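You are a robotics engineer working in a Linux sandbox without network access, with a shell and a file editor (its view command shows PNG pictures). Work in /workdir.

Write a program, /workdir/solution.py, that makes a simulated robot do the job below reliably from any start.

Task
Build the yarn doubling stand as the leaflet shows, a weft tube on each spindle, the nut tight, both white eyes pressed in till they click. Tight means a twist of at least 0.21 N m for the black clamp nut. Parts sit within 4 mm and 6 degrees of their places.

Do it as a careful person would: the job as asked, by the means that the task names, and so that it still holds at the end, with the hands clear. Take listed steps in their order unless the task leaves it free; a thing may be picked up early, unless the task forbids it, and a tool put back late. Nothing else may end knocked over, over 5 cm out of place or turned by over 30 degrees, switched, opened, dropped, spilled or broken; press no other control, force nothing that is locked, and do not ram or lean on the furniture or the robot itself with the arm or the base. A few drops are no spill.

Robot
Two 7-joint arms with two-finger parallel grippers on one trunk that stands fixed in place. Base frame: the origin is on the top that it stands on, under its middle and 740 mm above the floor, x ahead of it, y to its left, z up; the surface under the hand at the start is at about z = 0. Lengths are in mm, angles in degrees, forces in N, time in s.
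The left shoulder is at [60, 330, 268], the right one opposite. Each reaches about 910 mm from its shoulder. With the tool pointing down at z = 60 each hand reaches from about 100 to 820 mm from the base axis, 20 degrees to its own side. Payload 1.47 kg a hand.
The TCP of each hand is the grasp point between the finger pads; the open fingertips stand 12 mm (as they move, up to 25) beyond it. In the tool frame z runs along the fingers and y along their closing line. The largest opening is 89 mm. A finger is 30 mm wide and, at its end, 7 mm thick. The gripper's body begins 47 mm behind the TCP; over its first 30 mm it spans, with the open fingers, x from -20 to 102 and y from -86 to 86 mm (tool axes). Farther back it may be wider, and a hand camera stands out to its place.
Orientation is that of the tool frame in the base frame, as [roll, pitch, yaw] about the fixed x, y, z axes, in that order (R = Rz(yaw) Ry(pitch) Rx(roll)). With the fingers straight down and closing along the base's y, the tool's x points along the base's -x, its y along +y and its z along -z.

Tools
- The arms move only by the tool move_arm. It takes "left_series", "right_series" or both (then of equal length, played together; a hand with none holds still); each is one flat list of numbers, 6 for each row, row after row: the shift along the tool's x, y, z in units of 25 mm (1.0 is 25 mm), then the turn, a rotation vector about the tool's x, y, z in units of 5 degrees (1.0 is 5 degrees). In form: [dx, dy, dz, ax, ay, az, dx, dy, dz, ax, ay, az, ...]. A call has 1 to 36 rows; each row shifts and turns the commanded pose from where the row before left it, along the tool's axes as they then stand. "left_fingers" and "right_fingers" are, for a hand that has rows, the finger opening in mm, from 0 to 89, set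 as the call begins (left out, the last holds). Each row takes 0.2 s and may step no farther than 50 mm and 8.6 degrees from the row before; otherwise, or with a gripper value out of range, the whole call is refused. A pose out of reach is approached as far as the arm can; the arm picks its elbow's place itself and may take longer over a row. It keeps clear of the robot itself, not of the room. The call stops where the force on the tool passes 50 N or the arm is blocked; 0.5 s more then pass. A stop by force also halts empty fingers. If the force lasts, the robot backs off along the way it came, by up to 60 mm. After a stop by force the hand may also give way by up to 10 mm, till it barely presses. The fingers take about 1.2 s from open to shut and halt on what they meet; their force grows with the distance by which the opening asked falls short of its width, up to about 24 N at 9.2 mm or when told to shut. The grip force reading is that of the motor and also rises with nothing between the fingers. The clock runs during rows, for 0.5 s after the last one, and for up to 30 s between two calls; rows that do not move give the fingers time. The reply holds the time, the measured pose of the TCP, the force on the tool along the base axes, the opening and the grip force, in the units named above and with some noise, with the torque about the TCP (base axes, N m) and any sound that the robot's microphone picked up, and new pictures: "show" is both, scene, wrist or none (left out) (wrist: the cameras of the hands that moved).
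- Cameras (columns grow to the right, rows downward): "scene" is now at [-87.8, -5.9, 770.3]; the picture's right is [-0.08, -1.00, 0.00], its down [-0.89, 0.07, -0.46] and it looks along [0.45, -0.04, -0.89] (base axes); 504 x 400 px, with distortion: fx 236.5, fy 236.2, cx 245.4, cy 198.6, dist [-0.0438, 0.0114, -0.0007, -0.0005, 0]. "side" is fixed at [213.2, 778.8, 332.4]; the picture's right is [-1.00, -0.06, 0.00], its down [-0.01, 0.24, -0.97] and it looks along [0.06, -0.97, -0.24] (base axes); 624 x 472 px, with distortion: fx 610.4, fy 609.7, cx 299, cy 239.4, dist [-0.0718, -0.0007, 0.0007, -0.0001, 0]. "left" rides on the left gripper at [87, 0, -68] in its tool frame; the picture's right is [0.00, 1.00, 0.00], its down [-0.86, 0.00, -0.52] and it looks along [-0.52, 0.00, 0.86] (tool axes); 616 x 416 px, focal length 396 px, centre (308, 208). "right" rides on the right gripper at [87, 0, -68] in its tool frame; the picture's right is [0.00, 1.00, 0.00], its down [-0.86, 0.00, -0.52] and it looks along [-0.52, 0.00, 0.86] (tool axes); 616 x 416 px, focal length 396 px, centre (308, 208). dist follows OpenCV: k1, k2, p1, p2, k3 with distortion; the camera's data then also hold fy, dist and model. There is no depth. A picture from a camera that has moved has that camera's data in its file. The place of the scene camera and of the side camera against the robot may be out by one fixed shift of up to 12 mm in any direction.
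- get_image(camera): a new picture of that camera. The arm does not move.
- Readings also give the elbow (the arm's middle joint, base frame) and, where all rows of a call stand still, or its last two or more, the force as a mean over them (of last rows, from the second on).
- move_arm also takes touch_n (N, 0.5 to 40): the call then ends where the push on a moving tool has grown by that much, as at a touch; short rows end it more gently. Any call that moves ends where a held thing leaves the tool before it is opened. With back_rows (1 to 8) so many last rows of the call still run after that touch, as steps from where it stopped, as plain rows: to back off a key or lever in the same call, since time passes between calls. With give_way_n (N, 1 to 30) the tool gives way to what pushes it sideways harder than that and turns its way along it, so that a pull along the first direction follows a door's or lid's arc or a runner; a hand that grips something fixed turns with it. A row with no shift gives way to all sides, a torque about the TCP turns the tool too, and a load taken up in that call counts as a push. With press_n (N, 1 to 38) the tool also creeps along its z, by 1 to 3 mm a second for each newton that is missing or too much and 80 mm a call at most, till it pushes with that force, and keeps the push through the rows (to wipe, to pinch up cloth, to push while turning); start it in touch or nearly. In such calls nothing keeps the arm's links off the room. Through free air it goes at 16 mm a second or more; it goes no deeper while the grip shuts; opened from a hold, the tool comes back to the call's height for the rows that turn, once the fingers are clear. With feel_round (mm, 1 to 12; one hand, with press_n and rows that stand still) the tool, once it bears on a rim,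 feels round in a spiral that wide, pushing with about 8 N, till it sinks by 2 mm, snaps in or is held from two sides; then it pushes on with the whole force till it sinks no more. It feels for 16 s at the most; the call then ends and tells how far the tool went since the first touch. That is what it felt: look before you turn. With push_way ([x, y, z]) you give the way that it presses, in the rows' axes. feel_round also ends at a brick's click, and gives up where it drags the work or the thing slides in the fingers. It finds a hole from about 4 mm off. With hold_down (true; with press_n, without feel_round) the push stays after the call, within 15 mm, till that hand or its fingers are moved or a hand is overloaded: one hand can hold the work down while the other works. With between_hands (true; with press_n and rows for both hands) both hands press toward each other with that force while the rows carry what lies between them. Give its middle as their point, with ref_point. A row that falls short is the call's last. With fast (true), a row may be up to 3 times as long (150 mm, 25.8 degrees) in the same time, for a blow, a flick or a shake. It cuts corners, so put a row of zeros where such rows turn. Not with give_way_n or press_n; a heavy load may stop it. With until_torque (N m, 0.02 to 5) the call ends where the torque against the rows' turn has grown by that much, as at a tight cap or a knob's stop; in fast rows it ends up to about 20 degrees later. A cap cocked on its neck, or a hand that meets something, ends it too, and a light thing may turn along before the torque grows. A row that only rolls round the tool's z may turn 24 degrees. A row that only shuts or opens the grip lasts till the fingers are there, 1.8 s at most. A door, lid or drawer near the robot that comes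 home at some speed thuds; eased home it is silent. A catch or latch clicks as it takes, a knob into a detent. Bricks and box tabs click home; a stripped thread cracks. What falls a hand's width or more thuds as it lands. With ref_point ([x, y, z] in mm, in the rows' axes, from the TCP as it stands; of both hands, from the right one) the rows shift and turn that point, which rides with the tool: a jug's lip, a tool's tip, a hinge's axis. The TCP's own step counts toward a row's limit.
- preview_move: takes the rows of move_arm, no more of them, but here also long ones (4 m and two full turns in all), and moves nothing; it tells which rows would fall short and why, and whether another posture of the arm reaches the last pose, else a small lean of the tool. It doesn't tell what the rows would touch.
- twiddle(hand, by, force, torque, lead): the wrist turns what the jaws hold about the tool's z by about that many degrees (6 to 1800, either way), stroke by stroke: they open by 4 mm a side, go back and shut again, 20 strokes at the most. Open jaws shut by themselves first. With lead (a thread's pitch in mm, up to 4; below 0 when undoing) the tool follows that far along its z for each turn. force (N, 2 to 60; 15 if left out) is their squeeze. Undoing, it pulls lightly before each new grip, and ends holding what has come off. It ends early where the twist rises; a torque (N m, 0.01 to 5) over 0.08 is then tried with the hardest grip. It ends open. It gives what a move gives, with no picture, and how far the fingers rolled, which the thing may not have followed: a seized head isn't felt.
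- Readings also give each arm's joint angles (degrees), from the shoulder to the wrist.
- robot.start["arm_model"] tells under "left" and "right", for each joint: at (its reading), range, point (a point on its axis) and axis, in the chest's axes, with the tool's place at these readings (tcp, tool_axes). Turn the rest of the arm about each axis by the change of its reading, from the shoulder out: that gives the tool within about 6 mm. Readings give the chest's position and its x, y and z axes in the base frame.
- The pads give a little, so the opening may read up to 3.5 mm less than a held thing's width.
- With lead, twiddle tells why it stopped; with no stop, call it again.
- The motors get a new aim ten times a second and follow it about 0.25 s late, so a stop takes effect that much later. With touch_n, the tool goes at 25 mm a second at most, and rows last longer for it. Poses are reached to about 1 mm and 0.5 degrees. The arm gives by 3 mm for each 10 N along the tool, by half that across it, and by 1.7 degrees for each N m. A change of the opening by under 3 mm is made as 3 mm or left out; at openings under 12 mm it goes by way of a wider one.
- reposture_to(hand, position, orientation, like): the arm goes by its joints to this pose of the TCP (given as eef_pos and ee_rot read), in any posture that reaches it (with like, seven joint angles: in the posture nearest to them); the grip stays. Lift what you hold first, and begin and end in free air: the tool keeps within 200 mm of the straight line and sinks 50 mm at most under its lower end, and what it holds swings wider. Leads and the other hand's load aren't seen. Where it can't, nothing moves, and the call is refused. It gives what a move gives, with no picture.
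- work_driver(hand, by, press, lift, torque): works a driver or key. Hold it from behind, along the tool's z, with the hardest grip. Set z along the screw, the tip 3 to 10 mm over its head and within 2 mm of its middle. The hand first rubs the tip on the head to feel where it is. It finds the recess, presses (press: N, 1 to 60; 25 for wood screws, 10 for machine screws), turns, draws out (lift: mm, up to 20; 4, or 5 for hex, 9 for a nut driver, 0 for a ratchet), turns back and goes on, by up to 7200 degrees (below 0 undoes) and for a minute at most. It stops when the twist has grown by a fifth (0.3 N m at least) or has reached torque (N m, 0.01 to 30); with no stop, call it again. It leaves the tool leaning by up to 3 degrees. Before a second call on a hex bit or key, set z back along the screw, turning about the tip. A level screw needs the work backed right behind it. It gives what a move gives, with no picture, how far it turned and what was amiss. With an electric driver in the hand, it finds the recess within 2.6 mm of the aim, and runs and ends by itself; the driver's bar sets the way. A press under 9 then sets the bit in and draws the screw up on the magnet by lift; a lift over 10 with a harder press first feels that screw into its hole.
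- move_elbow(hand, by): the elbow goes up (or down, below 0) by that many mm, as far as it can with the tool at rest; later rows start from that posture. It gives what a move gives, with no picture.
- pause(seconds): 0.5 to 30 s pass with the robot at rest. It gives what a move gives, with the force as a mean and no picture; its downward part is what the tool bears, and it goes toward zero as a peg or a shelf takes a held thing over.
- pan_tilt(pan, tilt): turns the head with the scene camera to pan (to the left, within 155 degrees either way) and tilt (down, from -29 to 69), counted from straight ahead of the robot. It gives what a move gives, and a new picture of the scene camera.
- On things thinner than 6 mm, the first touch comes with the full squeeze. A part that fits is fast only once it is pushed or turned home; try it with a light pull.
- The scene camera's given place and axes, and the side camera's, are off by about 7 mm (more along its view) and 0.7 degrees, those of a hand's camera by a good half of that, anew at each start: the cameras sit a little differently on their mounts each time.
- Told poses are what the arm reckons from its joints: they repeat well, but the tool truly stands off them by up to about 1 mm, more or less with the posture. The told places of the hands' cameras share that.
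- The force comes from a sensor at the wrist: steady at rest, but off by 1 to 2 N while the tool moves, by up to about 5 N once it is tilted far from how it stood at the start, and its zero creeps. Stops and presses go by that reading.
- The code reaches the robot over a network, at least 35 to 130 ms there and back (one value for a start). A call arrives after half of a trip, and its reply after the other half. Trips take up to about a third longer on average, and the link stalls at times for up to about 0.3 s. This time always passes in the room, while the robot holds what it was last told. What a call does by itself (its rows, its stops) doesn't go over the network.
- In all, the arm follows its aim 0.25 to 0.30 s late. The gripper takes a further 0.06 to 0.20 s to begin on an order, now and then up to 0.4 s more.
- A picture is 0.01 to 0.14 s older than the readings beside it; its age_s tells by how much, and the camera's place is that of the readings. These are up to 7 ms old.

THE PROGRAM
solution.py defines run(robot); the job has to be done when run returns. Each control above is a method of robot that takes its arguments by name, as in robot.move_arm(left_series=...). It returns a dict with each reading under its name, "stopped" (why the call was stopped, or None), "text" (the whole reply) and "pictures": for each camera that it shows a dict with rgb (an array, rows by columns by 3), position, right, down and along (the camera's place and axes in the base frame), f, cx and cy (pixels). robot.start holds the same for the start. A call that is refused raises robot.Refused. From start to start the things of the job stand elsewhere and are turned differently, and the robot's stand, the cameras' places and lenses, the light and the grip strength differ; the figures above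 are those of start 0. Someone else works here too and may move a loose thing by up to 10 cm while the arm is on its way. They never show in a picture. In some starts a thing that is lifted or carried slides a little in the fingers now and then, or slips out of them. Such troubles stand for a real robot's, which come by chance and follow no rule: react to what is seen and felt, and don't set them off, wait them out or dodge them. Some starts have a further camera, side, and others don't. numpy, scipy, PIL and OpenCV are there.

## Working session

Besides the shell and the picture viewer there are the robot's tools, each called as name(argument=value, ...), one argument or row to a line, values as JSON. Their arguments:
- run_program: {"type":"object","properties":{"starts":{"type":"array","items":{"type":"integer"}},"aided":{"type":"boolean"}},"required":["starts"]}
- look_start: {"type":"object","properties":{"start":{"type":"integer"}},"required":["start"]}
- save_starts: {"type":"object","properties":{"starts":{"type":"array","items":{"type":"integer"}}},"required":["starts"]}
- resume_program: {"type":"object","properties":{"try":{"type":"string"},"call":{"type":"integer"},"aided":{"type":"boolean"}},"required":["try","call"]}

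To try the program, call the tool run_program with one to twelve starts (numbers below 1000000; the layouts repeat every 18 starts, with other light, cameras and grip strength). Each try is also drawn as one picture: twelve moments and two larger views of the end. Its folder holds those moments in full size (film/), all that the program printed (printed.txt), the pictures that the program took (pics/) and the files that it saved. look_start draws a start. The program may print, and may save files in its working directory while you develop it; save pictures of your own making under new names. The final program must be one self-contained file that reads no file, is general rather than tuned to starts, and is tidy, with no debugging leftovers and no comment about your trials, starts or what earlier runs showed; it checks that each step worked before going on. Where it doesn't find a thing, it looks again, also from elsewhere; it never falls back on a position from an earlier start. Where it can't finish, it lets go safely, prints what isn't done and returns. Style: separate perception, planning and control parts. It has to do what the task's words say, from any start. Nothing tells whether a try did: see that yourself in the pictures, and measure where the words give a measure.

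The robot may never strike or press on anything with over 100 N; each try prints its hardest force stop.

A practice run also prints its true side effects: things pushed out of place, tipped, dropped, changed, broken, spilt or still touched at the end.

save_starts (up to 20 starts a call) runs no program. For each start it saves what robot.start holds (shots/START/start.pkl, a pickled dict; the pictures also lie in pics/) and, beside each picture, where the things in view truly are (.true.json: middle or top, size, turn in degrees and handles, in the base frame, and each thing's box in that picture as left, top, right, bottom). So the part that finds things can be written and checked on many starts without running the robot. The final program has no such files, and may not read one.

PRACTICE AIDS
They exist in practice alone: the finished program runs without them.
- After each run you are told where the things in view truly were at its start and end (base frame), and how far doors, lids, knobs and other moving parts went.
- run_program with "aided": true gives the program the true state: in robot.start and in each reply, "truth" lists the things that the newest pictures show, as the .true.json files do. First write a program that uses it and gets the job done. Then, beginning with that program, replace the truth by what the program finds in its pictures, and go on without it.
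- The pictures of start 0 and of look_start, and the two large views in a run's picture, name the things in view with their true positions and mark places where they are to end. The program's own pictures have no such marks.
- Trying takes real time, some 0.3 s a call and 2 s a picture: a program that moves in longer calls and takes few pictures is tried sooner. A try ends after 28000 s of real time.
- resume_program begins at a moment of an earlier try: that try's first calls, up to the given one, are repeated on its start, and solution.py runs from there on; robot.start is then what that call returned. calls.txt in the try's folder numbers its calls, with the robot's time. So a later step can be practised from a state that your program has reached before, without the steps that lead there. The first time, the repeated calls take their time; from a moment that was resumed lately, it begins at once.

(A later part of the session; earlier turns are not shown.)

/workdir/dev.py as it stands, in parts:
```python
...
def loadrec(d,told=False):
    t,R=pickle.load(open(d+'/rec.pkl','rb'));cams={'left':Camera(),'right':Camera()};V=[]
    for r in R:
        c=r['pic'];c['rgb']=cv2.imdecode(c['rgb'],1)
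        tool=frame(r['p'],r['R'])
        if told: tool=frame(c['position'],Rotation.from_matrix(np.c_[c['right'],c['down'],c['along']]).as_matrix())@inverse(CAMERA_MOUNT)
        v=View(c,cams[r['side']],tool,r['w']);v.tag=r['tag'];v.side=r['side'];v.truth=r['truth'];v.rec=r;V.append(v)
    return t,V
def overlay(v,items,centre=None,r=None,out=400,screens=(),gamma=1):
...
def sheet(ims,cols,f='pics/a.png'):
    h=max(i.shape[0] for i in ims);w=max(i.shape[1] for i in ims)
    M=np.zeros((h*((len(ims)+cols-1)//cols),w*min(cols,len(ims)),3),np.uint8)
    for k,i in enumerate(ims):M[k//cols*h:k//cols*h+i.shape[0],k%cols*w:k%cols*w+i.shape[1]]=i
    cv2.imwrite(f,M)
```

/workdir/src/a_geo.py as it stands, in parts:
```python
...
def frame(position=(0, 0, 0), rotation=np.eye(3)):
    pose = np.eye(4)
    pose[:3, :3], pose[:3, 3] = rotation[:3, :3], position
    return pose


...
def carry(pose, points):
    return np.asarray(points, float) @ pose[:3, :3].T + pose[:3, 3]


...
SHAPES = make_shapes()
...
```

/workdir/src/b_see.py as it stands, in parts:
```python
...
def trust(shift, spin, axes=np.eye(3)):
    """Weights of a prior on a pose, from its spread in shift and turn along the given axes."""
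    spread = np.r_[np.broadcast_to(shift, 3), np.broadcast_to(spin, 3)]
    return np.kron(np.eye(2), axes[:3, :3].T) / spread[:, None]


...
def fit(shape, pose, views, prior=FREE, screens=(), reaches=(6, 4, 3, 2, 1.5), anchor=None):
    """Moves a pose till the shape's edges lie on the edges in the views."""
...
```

```bash
cd /workdir; d=$(ls -d runs/*|tail -1); grep -vE '^   (view|#)|^calib|^err|^hold|^grasp' $d/log.txt | cut -c1-250 | tr -s ' ' | awk '/^TRUTH/{if(p~/^inhand/)next} {p=$0;print}' | uniq | head -70
```

```text
post [-0.44 -0.45 -0.28 -0.01 -0.01 0.4 ]
seen bar [ 0.21 0.15 -0.26 0.51 0.06 -0.09]
inhand [ 0.09 0.75 -0.07 -0. -0.3 0.06]
inhand [-0.28 -0.24 0.19 0.03 0.24 -0.02]
AT [302.9 -35.88 206.43] [ 0.31 0.11 10.7 ]
END [303. -36.38 186.63]
inhand [-0.19 -0.19 0.01 -0.11 -0.43 0.24]
left bar [302.73 -36.14 195.26] [-0.37 -0.09 57. ] [-0.22 0.4 0.64 0.42 -0.07 0.19]
TRUTH block [303, -36, 17] y122 t0 [0, 34] post [303, -36, 113] y-58 t0 [12, 213] bar [303, -36, 195] y122 t0 [187, 203]
seen nut [-0.28 -0.11 -0.06 0.11 0.36 -0. ]
inhand [-0.46 0.58 0. -0.08 -0.01 -0. ]
SHOW [329.36 -18.41 307.53]
inhand [-0.19 0.02 0.07 0.14 -0.02 0. ]
target [ 0.44 0.1 -0. -0. 0. 0.06]
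AT [302.84 -35.73 208.67] [-0.23 0.34 -2.09]
END [303.04 -35.63 208.67]
inhand [-0.09 -0.03 0.07 0.05 -0.52 -0. ]
, tilt: [-1.8, 59.4]
fingers rolled: 1080.0
strokes: 7
TRUTH post [303, -36, 113] y-59 t0 [12, 213] bar [303, -36, 195] y121 t0 [187, 203] nut [303, -36, 213] y-177 t0 [206, 221]
, tilt: [-1.8, 59.4]
fingers rolled: 920.0
strokes: 6
TRUTH post [303, -36, 113] y-59 t0 [12, 213] bar [303, -35, 195] y121 t0 [187, 203] nut [303, -36, 211] y-16 t0 [203, 218]
, tilt: [-1.8, 59.4]
fingers rolled: 196.0
strokes: 4
stopped: the twist at the wrist rose to the torque asked for
TRUTH post [303, -36, 113] y-59 t0 [12, 213] bar [303, -35, 195] y121 t0 [187, 203] nut [303, -36, 210] y158 t0 [203, 218]
, tilt: [-1.8, 59.4]
fingers rolled: 2.0
strokes: 2
stopped: the twist at the wrist rose to the torque asked for
TRUTH post [303, -36, 113] y-57 t0 [12, 213] bar [303, -35, 195] y123 t0 [187, 203] nut [303, -36, 210] y149 t0 [203, 218]
left nut [302.93 -35.88 210.28] [ 0.43 0.67 56.99] [-0.15 -0.31 -5.82 -0.21 -0.07 0. ]
TRUTH block [303, -36, 17] y122 t0 [0, 34] post [303, -36, 113] y-57 t0 [12, 213] nut [303, -36, 210] y149 t0 [203, 218]
seen eye2 [-0.08 -0.15 -0.17 -0.1 0.45 -0. ]
inhand [-0.59 0.04 -0.09 0.2 -0.61 0. ]
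SHOW [329.9 -18.29 303.41]
inhand [-0.16 -0.39 -0.03 -0.41 -0.2 -0.01]
target [-0.45 0.6 -0. 0. 0. 0.84]
AT [258.83 31.18 196.04] [ 0.22 -0.14 -7.05]
END [258.83 31.68 193.74]
inhand [-0.06 0.1 -0.01 -0.22 0.02 -0. ]
left eye2 [259.62 31.87 204.27] [ 1.41 1.21 56.97] [ 0.71 0.34 0.53 -0.89 1.49 -0.01]
TRUTH block [303, -36, 17] y122 t0 [0, 34] post [303, -36, 113] y-58 t0 [12, 213] eye [239, -344, 10] y161 t180 [0, 20] eye [260, 32, 204] y-26 t0 [194, 214]
TRUTH bar [302, -35, 195] y122 t0 [187, 203] eye [239, -344, 10] y161 t180 [0, 20] eye [260, 32, 204] y-26 t0 [194, 214]
TRUTH bar [302, -34, 195] y122 t0 [186, 204] eye [239, -344, 10] y161 t180 [0, 20] eye [260, 33, 204] y-26 t0 [194, 214]
TRUTH bar [302, -34, 195] y122 t1 [186, 204] eye [239, -344, 10] y161 t180 [0, 20] eye [260, 34, 203] y-26 t0 [193, 213]
TRUTH bar [302, -33, 195] y122 t1 [186, 204] eye [239, -344, 10] y161 t180 [0, 20] eye [260, 34, 203] y-26 t0 [193, 213]
TRUTH bar [302, -33, 195] y122 t1 [185, 205] eye [239, -344, 10] y161 t180 [0, 20] eye [260, 35, 203] y-26 t0 [193, 213]
TRUTH bar [302, -32, 195] y122 t1 [185, 205] eye [239, -344, 10] y161 t180 [0, 20] eye [260, 35, 203] y-26 t0 [192, 213]
TRUTH bar [301, -32, 195] y122 t1 [185, 205] eye [239, -344, 10] y161 t180 [0, 20] eye [260, 36, 202] y-26 t0 [192, 212]
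TRUTH bar [302, -32, 195] y122 t1 [185, 205] eye [239, -344, 10] y161 t180 [0, 20] eye [260, 36, 202] y-26 t1 [192, 212]
TRUTH bar [301, -31, 195] y122 t1 [184, 206] eye [239, -344, 10] y161 t180 [0, 20] eye [260, 37, 202] y-26 t1 [192, 212]
TRUTH bar [302, -31, 195] y122 t1 [185, 205] eye [239, -344, 10] y161 t180 [0, 20] eye [260, 37, 201] y-26 t0 [191, 211]
TRUTH bar [302, -31, 195] y122 t1 [185, 205] eye [239, -344, 10] y161 t180 [0, 20] eye [259, 37, 201] y-26 t0 [191, 211]
TRUTH bar [302, -30, 195] y122 t2 [184, 206] eye [239, -344, 10] y161 t180 [0, 20] eye [260, 38, 201] y-26 t0 [191, 211]
TRUTH bar [302, -31, 195] y122 t2 [184, 206] eye [239, -344, 10] y161 t180 [0, 20] eye [260, 38, 201] y-26 t0 [191, 211]
TRUTH bar [301, -30, 195] y122 t2 [184, 207] eye [239, -344, 10] y161 t180 [0, 20] eye [259, 39, 201] y-26 t1 [190, 211]
TRUTH bar [301, -29, 195] y122 t2 [183, 207] eye [239, -344, 10] y161 t180 [0, 20] eye [259, 40, 200] y-26 t1 [190, 210]
TRUTH bar [301, -29, 195] y122 t2 [183, 207] eye [239, -344, 10] y161 t180 [0, 20] eye [259, 39, 200] y-26 t1 [190, 211]
TRUTH bar [301, -28, 195] y122 t2 [183, 207] eye [239, -344, 10] y161 t180 [0, 20] eye [259, 40, 200] y-26 t1 [190, 210]
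TRUTH bar [301, -28, 195] y122 t3 [183, 208] eye [239, -344, 10] y161 t180 [0, 20] eye [259, 40, 200] y-26 t1 [190, 210]
TRUTH bar [301, -27, 195] y122 t3 [182, 208] eye [239, -344, 10] y161 t180 [0, 20] eye [259, 41, 200] y-26 t1 [189, 210]
left eye2 [259.59 32.1 202.91] [ 1.45 1.06 56.97] [-0.03 0.23 -1.36 0.15 0.04 -0.01]
TRUTH block [303, -36, 17] y122 t0 [0, 34] post [303, -36, 113] y-58 t0 [12, 213] eye [239, -344, 10] y161 t180 [0, 20] eye [260, 32, 203] y-25 t0 [193, 213]
```

```bash
cd /workdir; d=runs/008_start4; grep -E 'twiddle|touch_n.*stopped' $d/log.txt | sed 's/stopped in row \([0-9]*\).*asked/STOP\1/' | cut -c1-300; grep '^   #' $d/log.txt | tail -27 | head -21 | sed 's/stopped in row \([0-9]*\).*asked/STOP\1/; s/|T.*//'
cat > t3.py <<'E'
exec(open('dev.py').read())
t,V=loadrec('runs/008_start4')
for v in V:v.camera.mount=v.rec['mount']
ims=[]
for k,c in (('nut',(329.4,-18.4,307.5)),('eye',(329.9,-18.3,303.4))):
    vs=[v for v in V if v.tag=='show '+k]
    sh=SHAPES[k];P0=frame(c);P=fit(sh,P0,vs[1:],trust(2,.3),vs[0].fingers);print(k,P[:3,3])
    for v in vs: ims.append(overlay(v,[(sh,P if v.side=='left' else P0)],P[:3,3],20,gamma=.6,out=370))
    vs=[v for v in V if v.tag.startswith('put '+k)]
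    for v in (vs[0],vs[-1]): ims.append(overlay(v,[],carry(v.tool,(0,0,30)),40,gamma=.8,out=370))
sheet(ims,5)
E
python3 t3.py
```

```text
   #40 477.6 r  touch_n=8 series=30 [302.8, -36.1, 213.7] F [-0.8, -0.1, 1.2] w 27.9 STOP25  |T [0.0, -0.09, -0.02] [179.8, 0.2, 122.5] [ 29 -17  20 136   6  60 -77]
   #90 554.8 r  touch_n=2.5 series=12 [303.7, -34.4, 238.4] F [0.5, -0.5, 0.3] w 27.5 STOP12  |T [0.01, 0.01, -0.02] [179.7, 0.0, 52.3] [ 23 -19  25 132   8  65  -9]
   #91 556.1 r  touch_n=4 series=14 [303.9, -34.3, 238.4] F [0.4, -0.6, 0.3] w 27.5 STOP4  |T [0.04, 0.01, -0.02] [179.7, 0.0, 52.3] [ 23 -19  25 132   8  65  -9]
   #93 622.4 r twiddle by=1080 lead=1.0 torque=0.3 force=15 [302.7, -34.1, 236.8] F [-0.3, 0.0, 0.3] w 42.0  {'fingers rolled': 1080.0, 'strokes': 7} |T [-0.01, -0.04, -0.01] [-179.5, -0.2, -127.7] [ -6 -28  50 132  22  68 160]
   #95 685.1 r twiddle by=1080 lead=1.0 torque=0.3 force=15 [301.8, -34.8, 234.7] F [-0.3, -0.3, 0.0] w 42.0  {'fingers rolled': 920.0, 'strokes': 6} |T [0.05, -0.05, -0.02] [-179.7, -0.6, -148.2] [-14 -32  56 131  28  71 175]
   #97 721.0 r twiddle by=1080 lead=1.0 torque=0.3 force=15 [302.2, -34.8, 234.3] F [-0.4, 0.2, 0.2] w 42.0 the twist at the wrist rose to the torque asked for {'fingers rolled': 196.0, 'strokes': 4} |T [-0.04, -0.06, -0.01] [179.0, 0.2, 0.1] [ 16 -19  31 132  10  66  42]
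   #99 734.6 r twiddle by=1080 lead=1.0 torque=0.3 force=15 [302.2, -34.9, 234.2] F [-0.4, -0.1, 0.0] w 39.2 the twist at the wrist rose to the torque asked for {'fingers rolled': 2.0, 'strokes': 2} |T [0.02, -0.07, -0.01] [179.2, 0.3, -9.3] [ 15 -20  32 132  11  66  50]
   #150 815.5 r  touch_n=5 series=15 [259.2, 32.1, 229.7] F [-0.7, 0.8, 1.7] w 22.0 STOP7  |T [-0.07, -0.03, -0.01] [-180.0, -0.5, 63.7] [ 18 -14  40 128  10  63 -11]
   #161 835.1 r  touch_n=3 series=12 [260.2, 33.0, 238.2] F [-0.4, 0.5, 0.8] w 0.0 STOP11  |T [-0.05, -0.04, 0.0] [179.8, 0.1, 16.4] [ 11 -16  46 126  12  65  34]
   #163 836.8 r  series=1 [260.0, 33.2, 237.9] F [-1.1, 1.2, 3.9] w 0.0   
   #164 837.6 r  series=1 [259.9, 33.3, 237.9] F [-1.4, 1.5, 5.6] w 0.0   
   #165 838.5 r  series=1 [260.8, 34.3, 237.3] F [-2.2, 1.9, 7.1] w 0.0   
   #166 839.3 r  series=1 [260.5, 34.0, 237.3] F [-2.2, 2.1, 7.2] w 0.0   
   #167 840.1 r  series=1 [260.3, 34.5, 237.0] F [-2.5, 2.5, 8.7] w 0.0   
   #168 841.0 r  series=1 [260.2, 35.3, 236.8] F [-2.4, 3.0, 10.3] w 0.0   
   #169 841.8 r  series=1 [260.0, 35.8, 236.5] F [-2.7, 3.2, 11.2] w 0.0   
   #170 842.7 r  series=1 [260.5, 35.8, 236.6] F [-3.2, 3.7, 11.9] w 0.0   
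   #171 843.5 r  series=1 [259.9, 36.3, 236.1] F [-3.2, 3.8, 13.4] w 0.0   
   #172 844.4 r  series=1 [260.4, 36.9, 235.5] F [-4.0, 3.8, 14.5] w 0.0  {'heard': 'snap'} 
   #173 845.2 r  series=1 [259.9, 36.6, 235.5] F [-4.1, 4.2, 15.5] w 0.0   
   #174 846.0 r  series=1 [260.1, 37.7, 235.3] F [-4.7, 4.5, 16.9] w 0.0   
   #175 846.9 r  series=1 [260.3, 37.6, 235.3] F [-5.4, 5.2, 19.1] w 0.0   
   #176 847.7 r  series=1 [259.6, 38.4, 234.8] F [-5.3, 5.6, 20.6] w 0.0   
   #177 848.6 r  series=1 [259.7, 38.4, 234.8] F [-5.5, 6.2, 22.2] w 0.0   
   #178 849.5 r  series=1 [259.7, 39.3, 234.3] F [-6.0, 5.9, 23.3] w 0.0   
   #179 850.3 r  series=1 [259.7, 39.0, 234.4] F [-6.5, 6.6, 24.0] w 0.0   
   #180 851.1 r  series=1 [259.7, 39.7, 234.2] F [-7.0, 6.5, 24.9] w 0.0   
   #181 852.0 r  series=1 [259.6, 40.2, 234.2] F [-7.1, 7.0, 26.3] w 0.0   
   #182 852.9 r  series=1 [259.6, 41.2, 233.8] F [-7.5, 7.6, 28.1] w 0.0   
   #183 855.0 r  fingers=14.0 series=1 [259.3, 41.6, 236.5] F [-0.9, 0.6, 3.1] w 14.1   
nut [329.69 -18.02 307.55]
eye [330.07 -19.27 303.9 ]
```

View /workdir/pics/a.png

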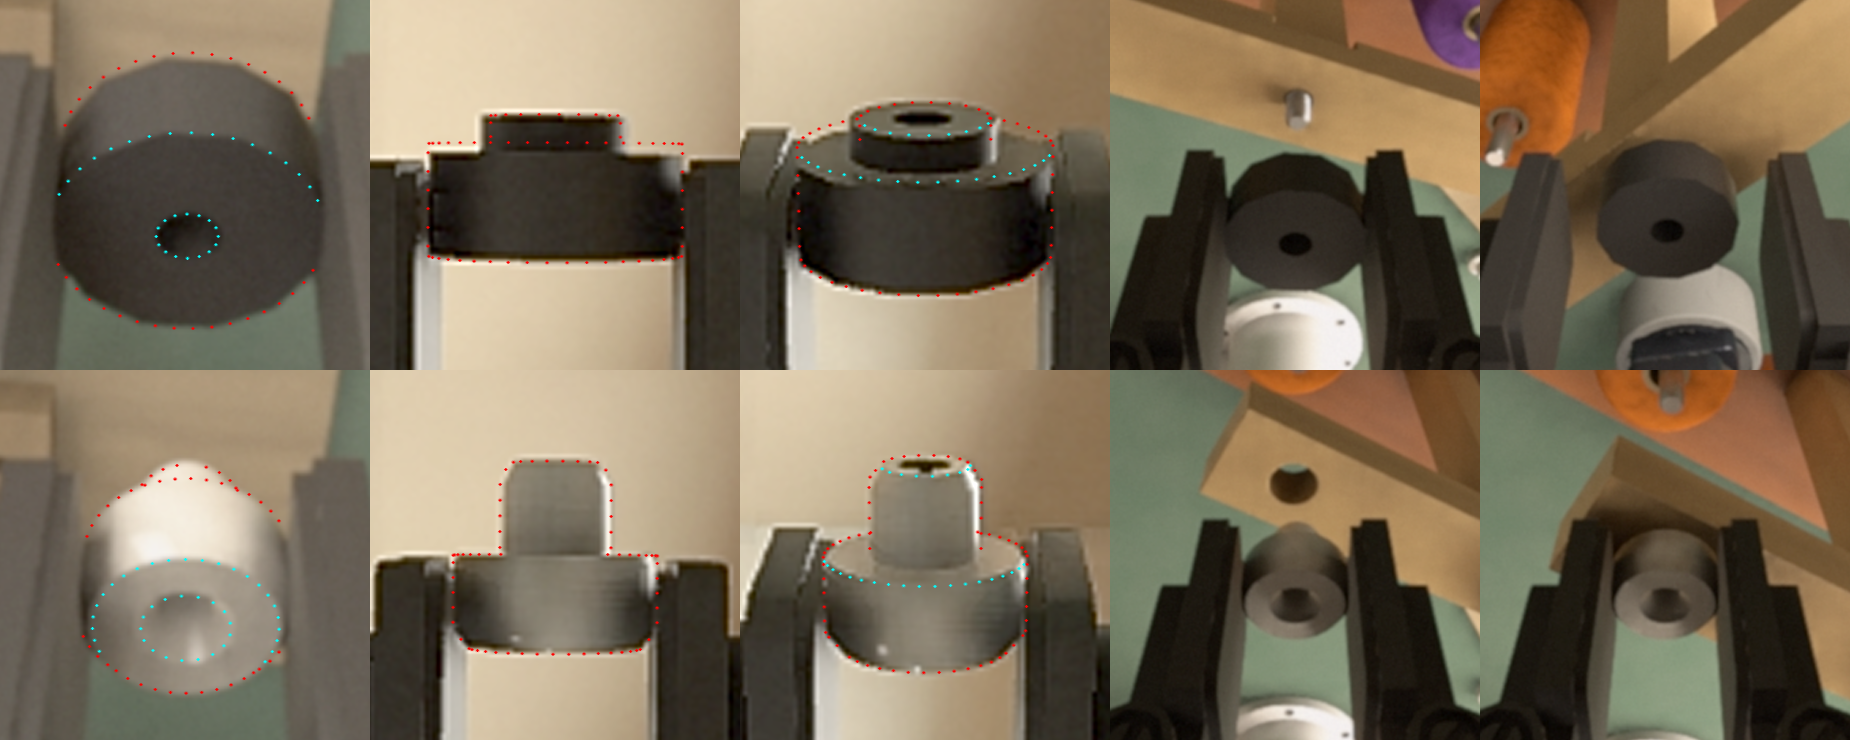

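```bash
cd /workdir && ls && cat src/a_geo.py
```

```text
dev.py
exp1.py
exp2.py
harness.py
kin0.py
lib0.py
mont.py
pics
rect.py
runs
shots
solution.py
src
start0
t1.py
t2.py
t3.py
tab.py
"""Builds the yarn doubling stand: spindles, weft tubes, post, guide bar, clamp nut, thread eyes.

The file has five parts: geometry and shapes, perception, planning, control, and the job.
Lengths are in mm, angles in degrees, forces in N; a pose is a 4 x 4 matrix in the base frame.
"""
import itertools
from functools import cached_property

import cv2
import numpy as np
from scipy.optimize import least_squares
from scipy.spatial.transform import Rotation

# ======================================================================================
# Geometry and shapes
# ======================================================================================

X, Y, Z = np.eye(3)


def norm(v):
    return np.linalg.norm(v, axis=-1)


def unit(v):
    v = np.asarray(v, float)
    return v / (norm(v)[..., None] + 1e-12)


def turn(axis, angle=1.0):
    return Rotation.from_rotvec(np.asarray(axis, float) * angle, degrees=True).as_matrix()


def turn_vector(rotation):
    return Rotation.from_matrix(rotation[:3, :3]).as_rotvec(degrees=True)


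def angle_between(a, b):
    return float(np.degrees(np.arccos(np.clip(unit(a) @ unit(b), -1, 1))))


def turn_onto(a, b):
    """The smallest rotation that takes direction a to direction b."""
    axis = np.cross(a, b)
    if norm(axis) < 1e-9:
        axis = np.cross(a, X if abs(unit(a)[0]) < 0.9 else Y)
    return turn(unit(axis), angle_between(a, b))


def bearing(v):
    return float(np.degrees(np.arctan2(v[1], v[0])))


def wrap(angle, period=360):
    return (angle + period / 2) % period - period / 2


def frame(position=(0, 0, 0), rotation=np.eye(3)):
    pose = np.eye(4)
    pose[:3, :3], pose[:3, 3] = rotation[:3, :3], position
    return pose


def inverse(pose):
    return frame(-pose[:3, 3] @ pose[:3, :3], pose[:3, :3].T)


def carry(pose, points):
    return np.asarray(points, float) @ pose[:3, :3].T + pose[:3, 3]


def shifted(pose, shift):
    return frame(pose[:3, 3] + shift, pose)


def nudged(pose, step):
    """The pose shifted by step[:3] and turned about its own origin by step[3:]."""
    return frame(pose[:3, 3] + step[:3], turn(step[3:]) @ pose[:3, :3])


def difference(pose, origin):
    return np.r_[pose[:3, 3] - origin[:3, 3], turn_vector(pose[:3, :3] @ origin[:3, :3].T)]


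class Solid:
    """A box, or a cylinder about its own z, given by its pose and half sizes."""

    def __init__(self, pose, half, round_=False):
        self.pose, self.half, self.round = pose, np.array(half, float), round_

    def at(self, pose):
        return Solid(pose @ self.pose, self.half, self.round)

    def local(self, points):
        return (points - self.pose[:3, 3]) @ self.pose[:3, :3]

    def distance(self, points):
        p = self.local(points)
        if self.round:
            q = np.stack([np.hypot(p[..., 0], p[..., 1]), abs(p[..., 2])], -1) - self.half[1:]
        else:
            q = abs(p) - self.half
        return norm(np.maximum(q, 0)) + np.minimum(q.max(-1), 0)

    def hides(self, points, eye, grow):
        """Which of the lines from the eye to the points pass through the grown solid."""
        start = self.local(eye)
        way = self.local(points) - start + 1e-9
        half = self.half + grow
        a, b = (-half - start) / way, (half - start) / way
        enter, leave = np.minimum(a, b).max(-1), np.maximum(a, b).min(-1)
        if self.round:
            length = (way[:, :2] ** 2).sum(-1)
            middle = -(way[:, :2] @ start[:2]) / length
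            square = middle ** 2 - (start[:2] @ start[:2] - half[0] ** 2) / length
            chord = np.sqrt(np.maximum(square, 0))
            enter, leave = np.maximum(enter, middle - chord), np.minimum(leave, middle + chord)
        return np.maximum(enter, 0) < np.minimum(leave, 1)

    def skin(self, spacing):
        """Points on the surface."""
        ticks = [np.linspace(-1, 1, int(np.ceil(2 * h / spacing)) + 1) for h in self.half]
        p = np.stack(np.meshgrid(*ticks), -1).reshape(-1, 3)
        p = p[abs(p).max(1) > 0.999]
        if self.round:
            p[:, :2] = unit(p[:, :2]) * abs(p[:, :2]).max(1, keepdims=True)
        return carry(self.pose, p * self.half)


def box(centre, size):
    return Solid(frame(centre), np.array(size) / 2)


def cylinder(radius, low, high, centre=(0, 0)):
    return Solid(frame((*centre, (low + high) / 2)), (radius, radius, (high - low) / 2), True)


SHARP, SMOOTH, RIM = 0, 1, 2


class Shape:
    """A rigid thing: solids for clearance and hiding, and the edges that a camera can see."""

    def __init__(self, colour, solids, spacing):
        self.colour, self.solids, self.spacing = colour, solids, spacing
        self.creases = np.zeros((0, 13))    # point, tangent, two face normals, kind
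        self.rings = np.zeros((0, 4))       # radius, z and normal (radial, axial) on a round face
        self.skin = np.vstack([solid.skin(max(spacing, 3)) for solid in solids])
        self.half = abs(self.skin).max(0)
        self.reach = norm(self.skin).max()

    def at(self, pose):
        return [solid.at(pose) for solid in self.solids]

    def lowest(self, pose):
        return carry(pose, self.skin)[:, 2].min()

    def _add(self, points, tangent, first, second, kind):
        columns = [np.broadcast_to(c, points.shape) for c in (points, tangent, first, second)]
        self.creases = np.vstack([self.creases, np.c_[(*columns, np.full(len(points), kind))]])

    def line(self, a, b, first, second, kind=SHARP):
        a, b = np.array(a, float), np.array(b, float)
        count = max(6, int(norm(b - a) / self.spacing))
        along = (np.arange(count) + 1) / (count + 1)
        self._add(a + along[:, None] * (b - a), unit(b - a), first, second, kind)
        return self

    def box_edges(self, solid, foot=True):
        for i, j, k in ((0, 1, 2), (1, 2, 0), (2, 0, 1)):
            for s, t in itertools.product((-1, 1), repeat=2):
                first, second, way = s * np.eye(3)[j], t * np.eye(3)[k], np.eye(3)[i] * solid.half
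                middle = solid.pose[:3, 3] + (first + second) * solid.half
                if foot or (first + second)[2] > 0:
                    self.line(middle - way, middle + way, first, second)
        return self

    def circle(self, centre, radius, first, second, kind):
        """A round edge; the normals of its two faces are given as (radial, axial)."""
        angles = np.linspace(0, 2 * np.pi, max(16, int(2 * np.pi * radius / self.spacing)), False)
        radial = np.c_[np.cos(angles), np.sin(angles), 0 * angles]
        self._add(centre + radius * radial, np.cross(Z, radial), first[0] * radial + first[1] * Z,
                  second[0] * radial + second[1] * Z, kind)
        return self

    def hole(self, centre, radius, facing=1):
        return self.circle(np.array(centre, float), radius, (0, facing), (0, facing), RIM)

    def square_hole(self, centre, side):
        for out in (X, Y, -X, -Y):
            middle, way = np.array(centre) + out * side / 2, np.cross(Z, out) * side / 2
            self.line(middle - way, middle + way, Z, Z, RIM)
        return self

    def lathe(self, profile, ends=SHARP):
        """A turned outline, as (radius, z) from the bottom face up to the top face."""
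        profile = np.array(profile, float)
        steps = np.diff(profile, axis=0)
        normals = np.vstack([(0, -1), unit(np.c_[steps[:, 1], -steps[:, 0]]), (0, 1)])
        for (radius, z), below, above in zip(profile, normals, normals[1:]):
            if below[0] * above[1] - below[1] * above[0] > 0:
                flat = max(abs(below[1]), abs(above[1])) > 0.99
                self.circle(z * Z, radius, below, above, ends if flat else SMOOTH)
        for start, step, normal in zip(profile, steps, normals[1:]):
            count = int(round(abs(step[1]) / self.spacing))
            for share in (np.arange(count) + 0.5) / max(count, 1):
                self.rings = np.vstack([self.rings, np.r_[start + share * step, normal]])
        return self

    def edges(self, eye):
        """Edges seen from an eye in the shape's frame: point, tangent, outward, outline, rim."""
        point, tangent, first, second = (self.creases[:, i:i + 3] for i in (0, 3, 6, 9))
        kind = self.creases[:, 12]
        sight = unit(eye - point)
        a, b = (first * sight).sum(1), (second * sight).sum(1)
        outline, rim = a * b < 0, kind == RIM
        seen = outline | ((kind == SHARP) & (np.minimum(a, b) > 0.12)) | (rim & (a > 0.3))
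        outward = np.where(rim[:, None], np.cross(tangent, Z), unit(
            first * abs(b)[:, None] + second * abs(a)[:, None]))
        rows = [np.c_[point, tangent, outward, outline, rim][seen]]
        radius, z, across, along = self.rings.T
        cosine = (radius - along / across * (eye[2] - z)) / (np.hypot(*eye[:2]) + 1e-9)
        for sign in (-1, 1):
            angle = np.arctan2(eye[1], eye[0]) + sign * np.arccos(np.clip(cosine, -1, 1))
            c, s = np.cos(angle), np.sin(angle)
            rows.append(np.c_[radius * c, radius * s, z, -along * c, -along * s, across,
                              across * c, across * s, along, 1 + 0 * z, 0 * z][abs(cosine) < 0.97])
        rows = np.vstack(rows)
        for solid in self.solids:
            rows = rows[~solid.hides(rows[:, :3], eye, -0.4)]
        return rows[:, :3], rows[:, 3:6], rows[:, 6:9], rows[:, 9] > 0, rows[:, 10] > 0


PITCH = 80          # from the post to each spindle and each eye


def make_shapes():
    block = Shape("oak", [box((0, 0, 0), (270, 130, 34))], 8)
    block.box_edges(block.solids[0], foot=False).square_hole((0, 0, 17), 22.8)
    bar = Shape("wood", [box((0, 0, 0), (200, 28, 16))], 6)
    bar.box_edges(bar.solids[0]).hole((0, 0, 8), 3.4).hole((0, 0, -4), 3.6, -1)
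    for x in (-PITCH, PITCH):
        block.hole((x, 0, 17), 4.3)
        bar.hole((x, 0, 8), 6.3).hole((x, 0, -8), 6.3, -1)
    spindle = Shape("steel", [cylinder(4, -58.8, 58.8), cylinder(2.8, -60, 60)], 4)
    spindle.lathe([(2.8, -60), (4, -58.8), (4, 58.8), (2.8, 60)])
    post = Shape("wood", [box((0, 0, -10.5), (22, 22, 177.6)), box((0, 0, -10.5), (20, 20, 180)),
                          cylinder(3, 79.5, 100.5)], 4)
    post.lathe([(3, 79.5), (3, 100), (2.5, 100.5)], SMOOTH)
    for out in (X, Y, -X, -Y):
        side = np.cross(Z, out)
        post.line(11 * (out + side) - 99.3 * Z, 11 * (out + side) + 78.3 * Z, out, side)
        for up, end in ((Z, 79.5 * Z), (-Z, -100.5 * Z)):
            for middle, face in ((end + 9.8 * out, up), (end + 11 * out - 1.2 * up, out)):
                post.line(middle - 10 * side, middle + 10 * side, face, unit(out + up),
                          SHARP if face is up else SMOOTH)
    nut = Shape("black", [cylinder(13.7, -4.5, 7.5), cylinder(7, -7.5, -3)], 2)
    nut.lathe([(7, -7.5), (7, -4.5), (13.7, -4.5), (13.7, 7.5)])
    nut.hole((0, 0, 7.5), 3.1).hole((0, 0, -7.5), 3.1, -1)
    eye = Shape("white", [cylinder(11, 0, 8), cylinder(9.3, 7, 10), cylinder(6, -8.5, 1),
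                          cylinder(4.8, -10, -7.5)], 1.6)
    eye.lathe([(4.8, -10), (6, -8.5), (6, 0), (11, 0), (11, 8), (9.3, 10)])
    eye.hole((0, 0, 10), 4.5).hole((0, 0, -10), 2.5, -1)
    fittings = Shape("wood", [box((0, 0, 3), (170, 230, 6)), box((40, 75, 13), (60, 60, 26)),
                              box((37.5, -70, 9), (95, 40, 18))], 8)
    weft = Shape("wood", [box((0, 0, 3), (170, 170, 6)), box((0, 45, 14), (130, 40, 28))], 8)
    for board in (fittings, weft):
        for solid in board.solids:
            board.box_edges(solid, foot=False)
    fittings.hole((12, -70, 18), 6.6).hole((62, -70, 18), 6.6)
    shapes = {"block": block, "spindle": spindle, "post": post, "bar": bar, "nut": nut, "eye": eye,
              "fittings board": fittings, "weft board": weft}
    for colour in ("orange", "purple"):
        tube = Shape(colour, [cylinder(24, -34, 34), cylinder(20, -37.5, 37.5)], 4)
        tube.lathe([(20, -37.5), (24, -34), (24, 34), (20, 37.5)], SMOOTH)
        shapes[colour + " tube"] = tube.hole((0, 0, 37.5), 5.8).hole((0, 0, -37.5), 5.8, -1)
    return shapes


SHAPES = make_shapes()
CAMERA_ALONG = unit((-0.517, 0, 0.856))
CAMERA_MOUNT = frame((86.5, 0, -67.7), np.c_[Y, np.cross(CAMERA_ALONG, Y), CAMERA_ALONG])


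def fingertip(opening):
    """How far the fingertips stand beyond the TCP; they swing on links 55 mm long."""
    return np.sqrt(55 ** 2 - ((opening - 18) / 2) ** 2) - 30


def finger_solids(opening):
    tip, solids = fingertip(opening), []
    for side in (-1, 1):
        solids += [box((0, side * (opening / 2 + 3.5), tip - 7), (30, 7, 14)),
                   box((0, side * (opening / 2 + 6.5), tip - 31), (31, 13, 40)),
                   box((0, side * (opening / 2 + 15), tip - 48), (26, 26, 22)),
                   box((0, side * (opening * 0.4 + 30), tip - 66), (20, 44, 32))]
    return solids


HAND_SOLIDS = [box((0, 0, -68), (58, 104, 42)), box((0, 0, -122), (76, 104, 66)),
               box((-48, 0, -100), (28, 38, 42)), box((90, 0, -83), (36, 28, 38)),
               box((56, 0, -112), (44, 12, 40)), cylinder(46, -290, -155)]
```

```bash
cd /workdir && cat src/b_see.py
```

```text
# ======================================================================================
# Perception
# ======================================================================================

def sample(image, pixels):
    """Interpolated values of an image at an array of (column, row)."""
    grid = pixels.astype(np.float32).reshape(len(pixels), -1, 2)
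    values = cv2.remap(image, grid, None, cv2.INTER_LINEAR, borderMode=cv2.BORDER_REPLICATE)
    return values.reshape(pixels.shape[:-1] + image.shape[2:])


class Camera:
    """What has been learnt about one hand's camera."""

    def __init__(self):
        self.mount = CAMERA_MOUNT


class View:
    """One picture of a hand's camera, with the pose of the tool and the opening of its fingers."""

    def __init__(self, picture, camera, tool, opening):
        self.rgb, self.camera, self.tool, self.opening = picture["rgb"], camera, tool, opening
        self.focal, self.centre = picture["f"], np.array([picture["cx"], picture["cy"]]) - 0.5
        self.size = np.array(self.rgb.shape[1::-1])
        self.fingers = [solid.at(tool) for solid in finger_solids(opening)]

    @property
    def pose(self):
        return self.tool @ self.camera.mount

    @cached_property
    def smooth(self):
        """The picture in linear light, where blur does not shift an edge."""
        return cv2.GaussianBlur((self.rgb.astype(np.float32) / 255) ** 2.2, (0, 0), 0.7)

    def project(self, points, pose=None):
        pose = self.pose if pose is None else pose
        p = (points - pose[:3, 3]) @ pose[:3, :3]
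        return p[..., :2] / np.maximum(p[..., 2:], 1) * self.focal + self.centre

    def shows(self, points, screens=(), margin=4):
        """Which points lie in the picture, with neither a finger nor a screen in front."""
        pixels, eye = self.project(points), self.pose[:3, 3]
        seen = ((pixels > margin) & (pixels < self.size - 1 - margin)).all(-1)
        for solid in self.fingers:
            seen &= ~solid.hides(points, eye, 0.6)
        for solid in screens:
            seen &= ~solid.hides(points, eye, -0.3)
        return seen


class Contour:
    """The edges of a shape at a pose as one view should show them."""

    def __init__(self, shape, pose, view, screens=()):
        self.view = view
        edges = shape.edges(carry(inverse(pose), view.pose[:3, 3]))
        seen = view.shows(carry(pose, edges[0]), screens)
        self.share = seen.mean() if len(seen) else 0.0
        self.local, tangent, outward, self.outline, self.rim = (e[seen] for e in edges)
        self.pixels = view.project(carry(pose, self.local))
        self.tangent = unit(view.project(carry(pose, self.local + 0.1 * tangent)) - self.pixels)
        normal = self.tangent[:, ::-1] * (1, -1)
        away = view.project(carry(pose, self.local + 0.1 * outward)) - self.pixels
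        self.normal = normal * np.where((normal * away).sum(1) < 0, -1, 1)[:, None]

    def __len__(self):
        return len(self.local)

    def match(self, reach):
        """Seeks the picture's edges across the contour: their offsets (pixels) and clearness."""
        steps = np.arange(-reach - 1.5, reach + 1.6, 0.5)
        line = self.pixels[:, None] + steps[:, None] * self.normal[:, None]
        profile = sum(sample(self.view.smooth, line + side * self.tangent[:, None])
                      for side in (-1, 0, 1)) / 3
        change = profile[:, 2:] - profile[:, :-2]
        slope = norm(change)
        slope[self.rim[:, None] & (change.sum(-1) < 0)] *= 0.2
        before, here, after = slope[:, :-2], slope[:, 1:-1], slope[:, 2:]
        contrast = here / (norm(profile[:, 2:-2]) + 0.03)
        clearness = contrast ** 2 / (contrast ** 2 + 0.08 ** 2) * (here >= before) * (here > after)
        merit = clearness * contrast ** 0.3 * np.exp(-0.7 * (steps[2:-2] / reach) ** 2)
        best = np.arange(len(self)), merit.argmax(1)
        bend = np.maximum(2 * here[best] - before[best] - after[best], 1e-6)
        fraction = np.clip((after[best] - before[best]) / (2 * bend), -0.5, 0.5)
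        self.offset, self.clearness = steps[2:-2][best[1]] + 0.5 * fraction, clearness[best]
        self.found = self.pixels + self.offset[:, None] * self.normal
        return self

    def misfit(self, pose, camera_pose=None):
        pixels = self.view.project(carry(pose, self.local), camera_pose)
        return ((pixels - self.found) * self.normal).sum(1)

    def slopes(self, pose):
        """How the misfit changes with a nudge of the pose."""
        camera, points = self.view.pose, carry(pose, self.local)
        p = (points - camera[:3, 3]) @ camera[:3, :3]
        depthward = -(self.normal * p[:, :2]).sum(1) / p[:, 2]
        shift = np.c_[self.normal, depthward] @ camera[:3, :3].T * (self.view.focal / p[:, 2:])
        return np.c_[shift, np.radians(np.cross(points - pose[:3, 3], shift))]


def trust(shift, spin, axes=np.eye(3)):
    """Weights of a prior on a pose, from its spread in shift and turn along the given axes."""
    spread = np.r_[np.broadcast_to(shift, 3), np.broadcast_to(spin, 3)]
    return np.kron(np.eye(2), axes[:3, :3].T) / spread[:, None]


FLAT = trust((30, 30, 0.02), (0.01, 0.01, 30))
FREE = trust(10, 15)


def contours(shape, pose, views, screens=()):
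    return [c for c in (Contour(shape, pose, view, screens) for view in views) if len(c) > 7]


def fit(shape, pose, views, prior=FREE, screens=(), reaches=(6, 4, 3, 2, 1.5), anchor=None):
    """Moves a pose till the shape's edges lie on the edges in the views."""
    anchor = pose if anchor is None else anchor
    for reach in reaches:
        matched = [c.match(reach) for c in contours(shape, pose, views, screens)]
        if not matched:
            break
        weight = np.concatenate([c.clearness * np.where(c.rim, 2, 1) for c in matched])
        for _ in range(3):
            misfit = np.concatenate([c.misfit(pose) for c in matched])
            slopes = np.vstack([c.slopes(pose) for c in matched])
            weighted = slopes.T * weight / (1 + (misfit / (0.4 * reach)) ** 2) ** 2
            pull = prior.T @ prior
            pose = nudged(pose, -np.linalg.solve(
                weighted @ slopes + pull, weighted @ misfit + pull @ difference(pose, anchor)))
    return pose


def calibrate(camera, block, views, screens=()):
    """Finds the camera's true mount from views of the block; gives the block's pose and the misfit."""
    mount, start, step = camera.mount, block, np.zeros(12)
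    prior = np.r_[[0.25] * 3, [2] * 3, 0, 0, 5, 20, 20, 0]
    for reach in (14, 10, 6, 3, 2, 1.5):
        matched = [c.match(reach) for c in contours(SHAPES["block"], block, views, screens)]

        def misfit(x):
            trial, pose = nudged(mount, x[:6]), nudged(start, x[6:])
            return np.concatenate([c.misfit(pose, c.view.tool @ trial) * np.sqrt(c.clearness)
                                   for c in matched] + [x * prior])

        result = least_squares(misfit, step, loss="soft_l1", f_scale=0.2 * reach)
        step = result.x
        camera.mount, block = nudged(mount, step[:6]), nudged(start, step[6:])
    return block, np.median(abs(result.fun))
```

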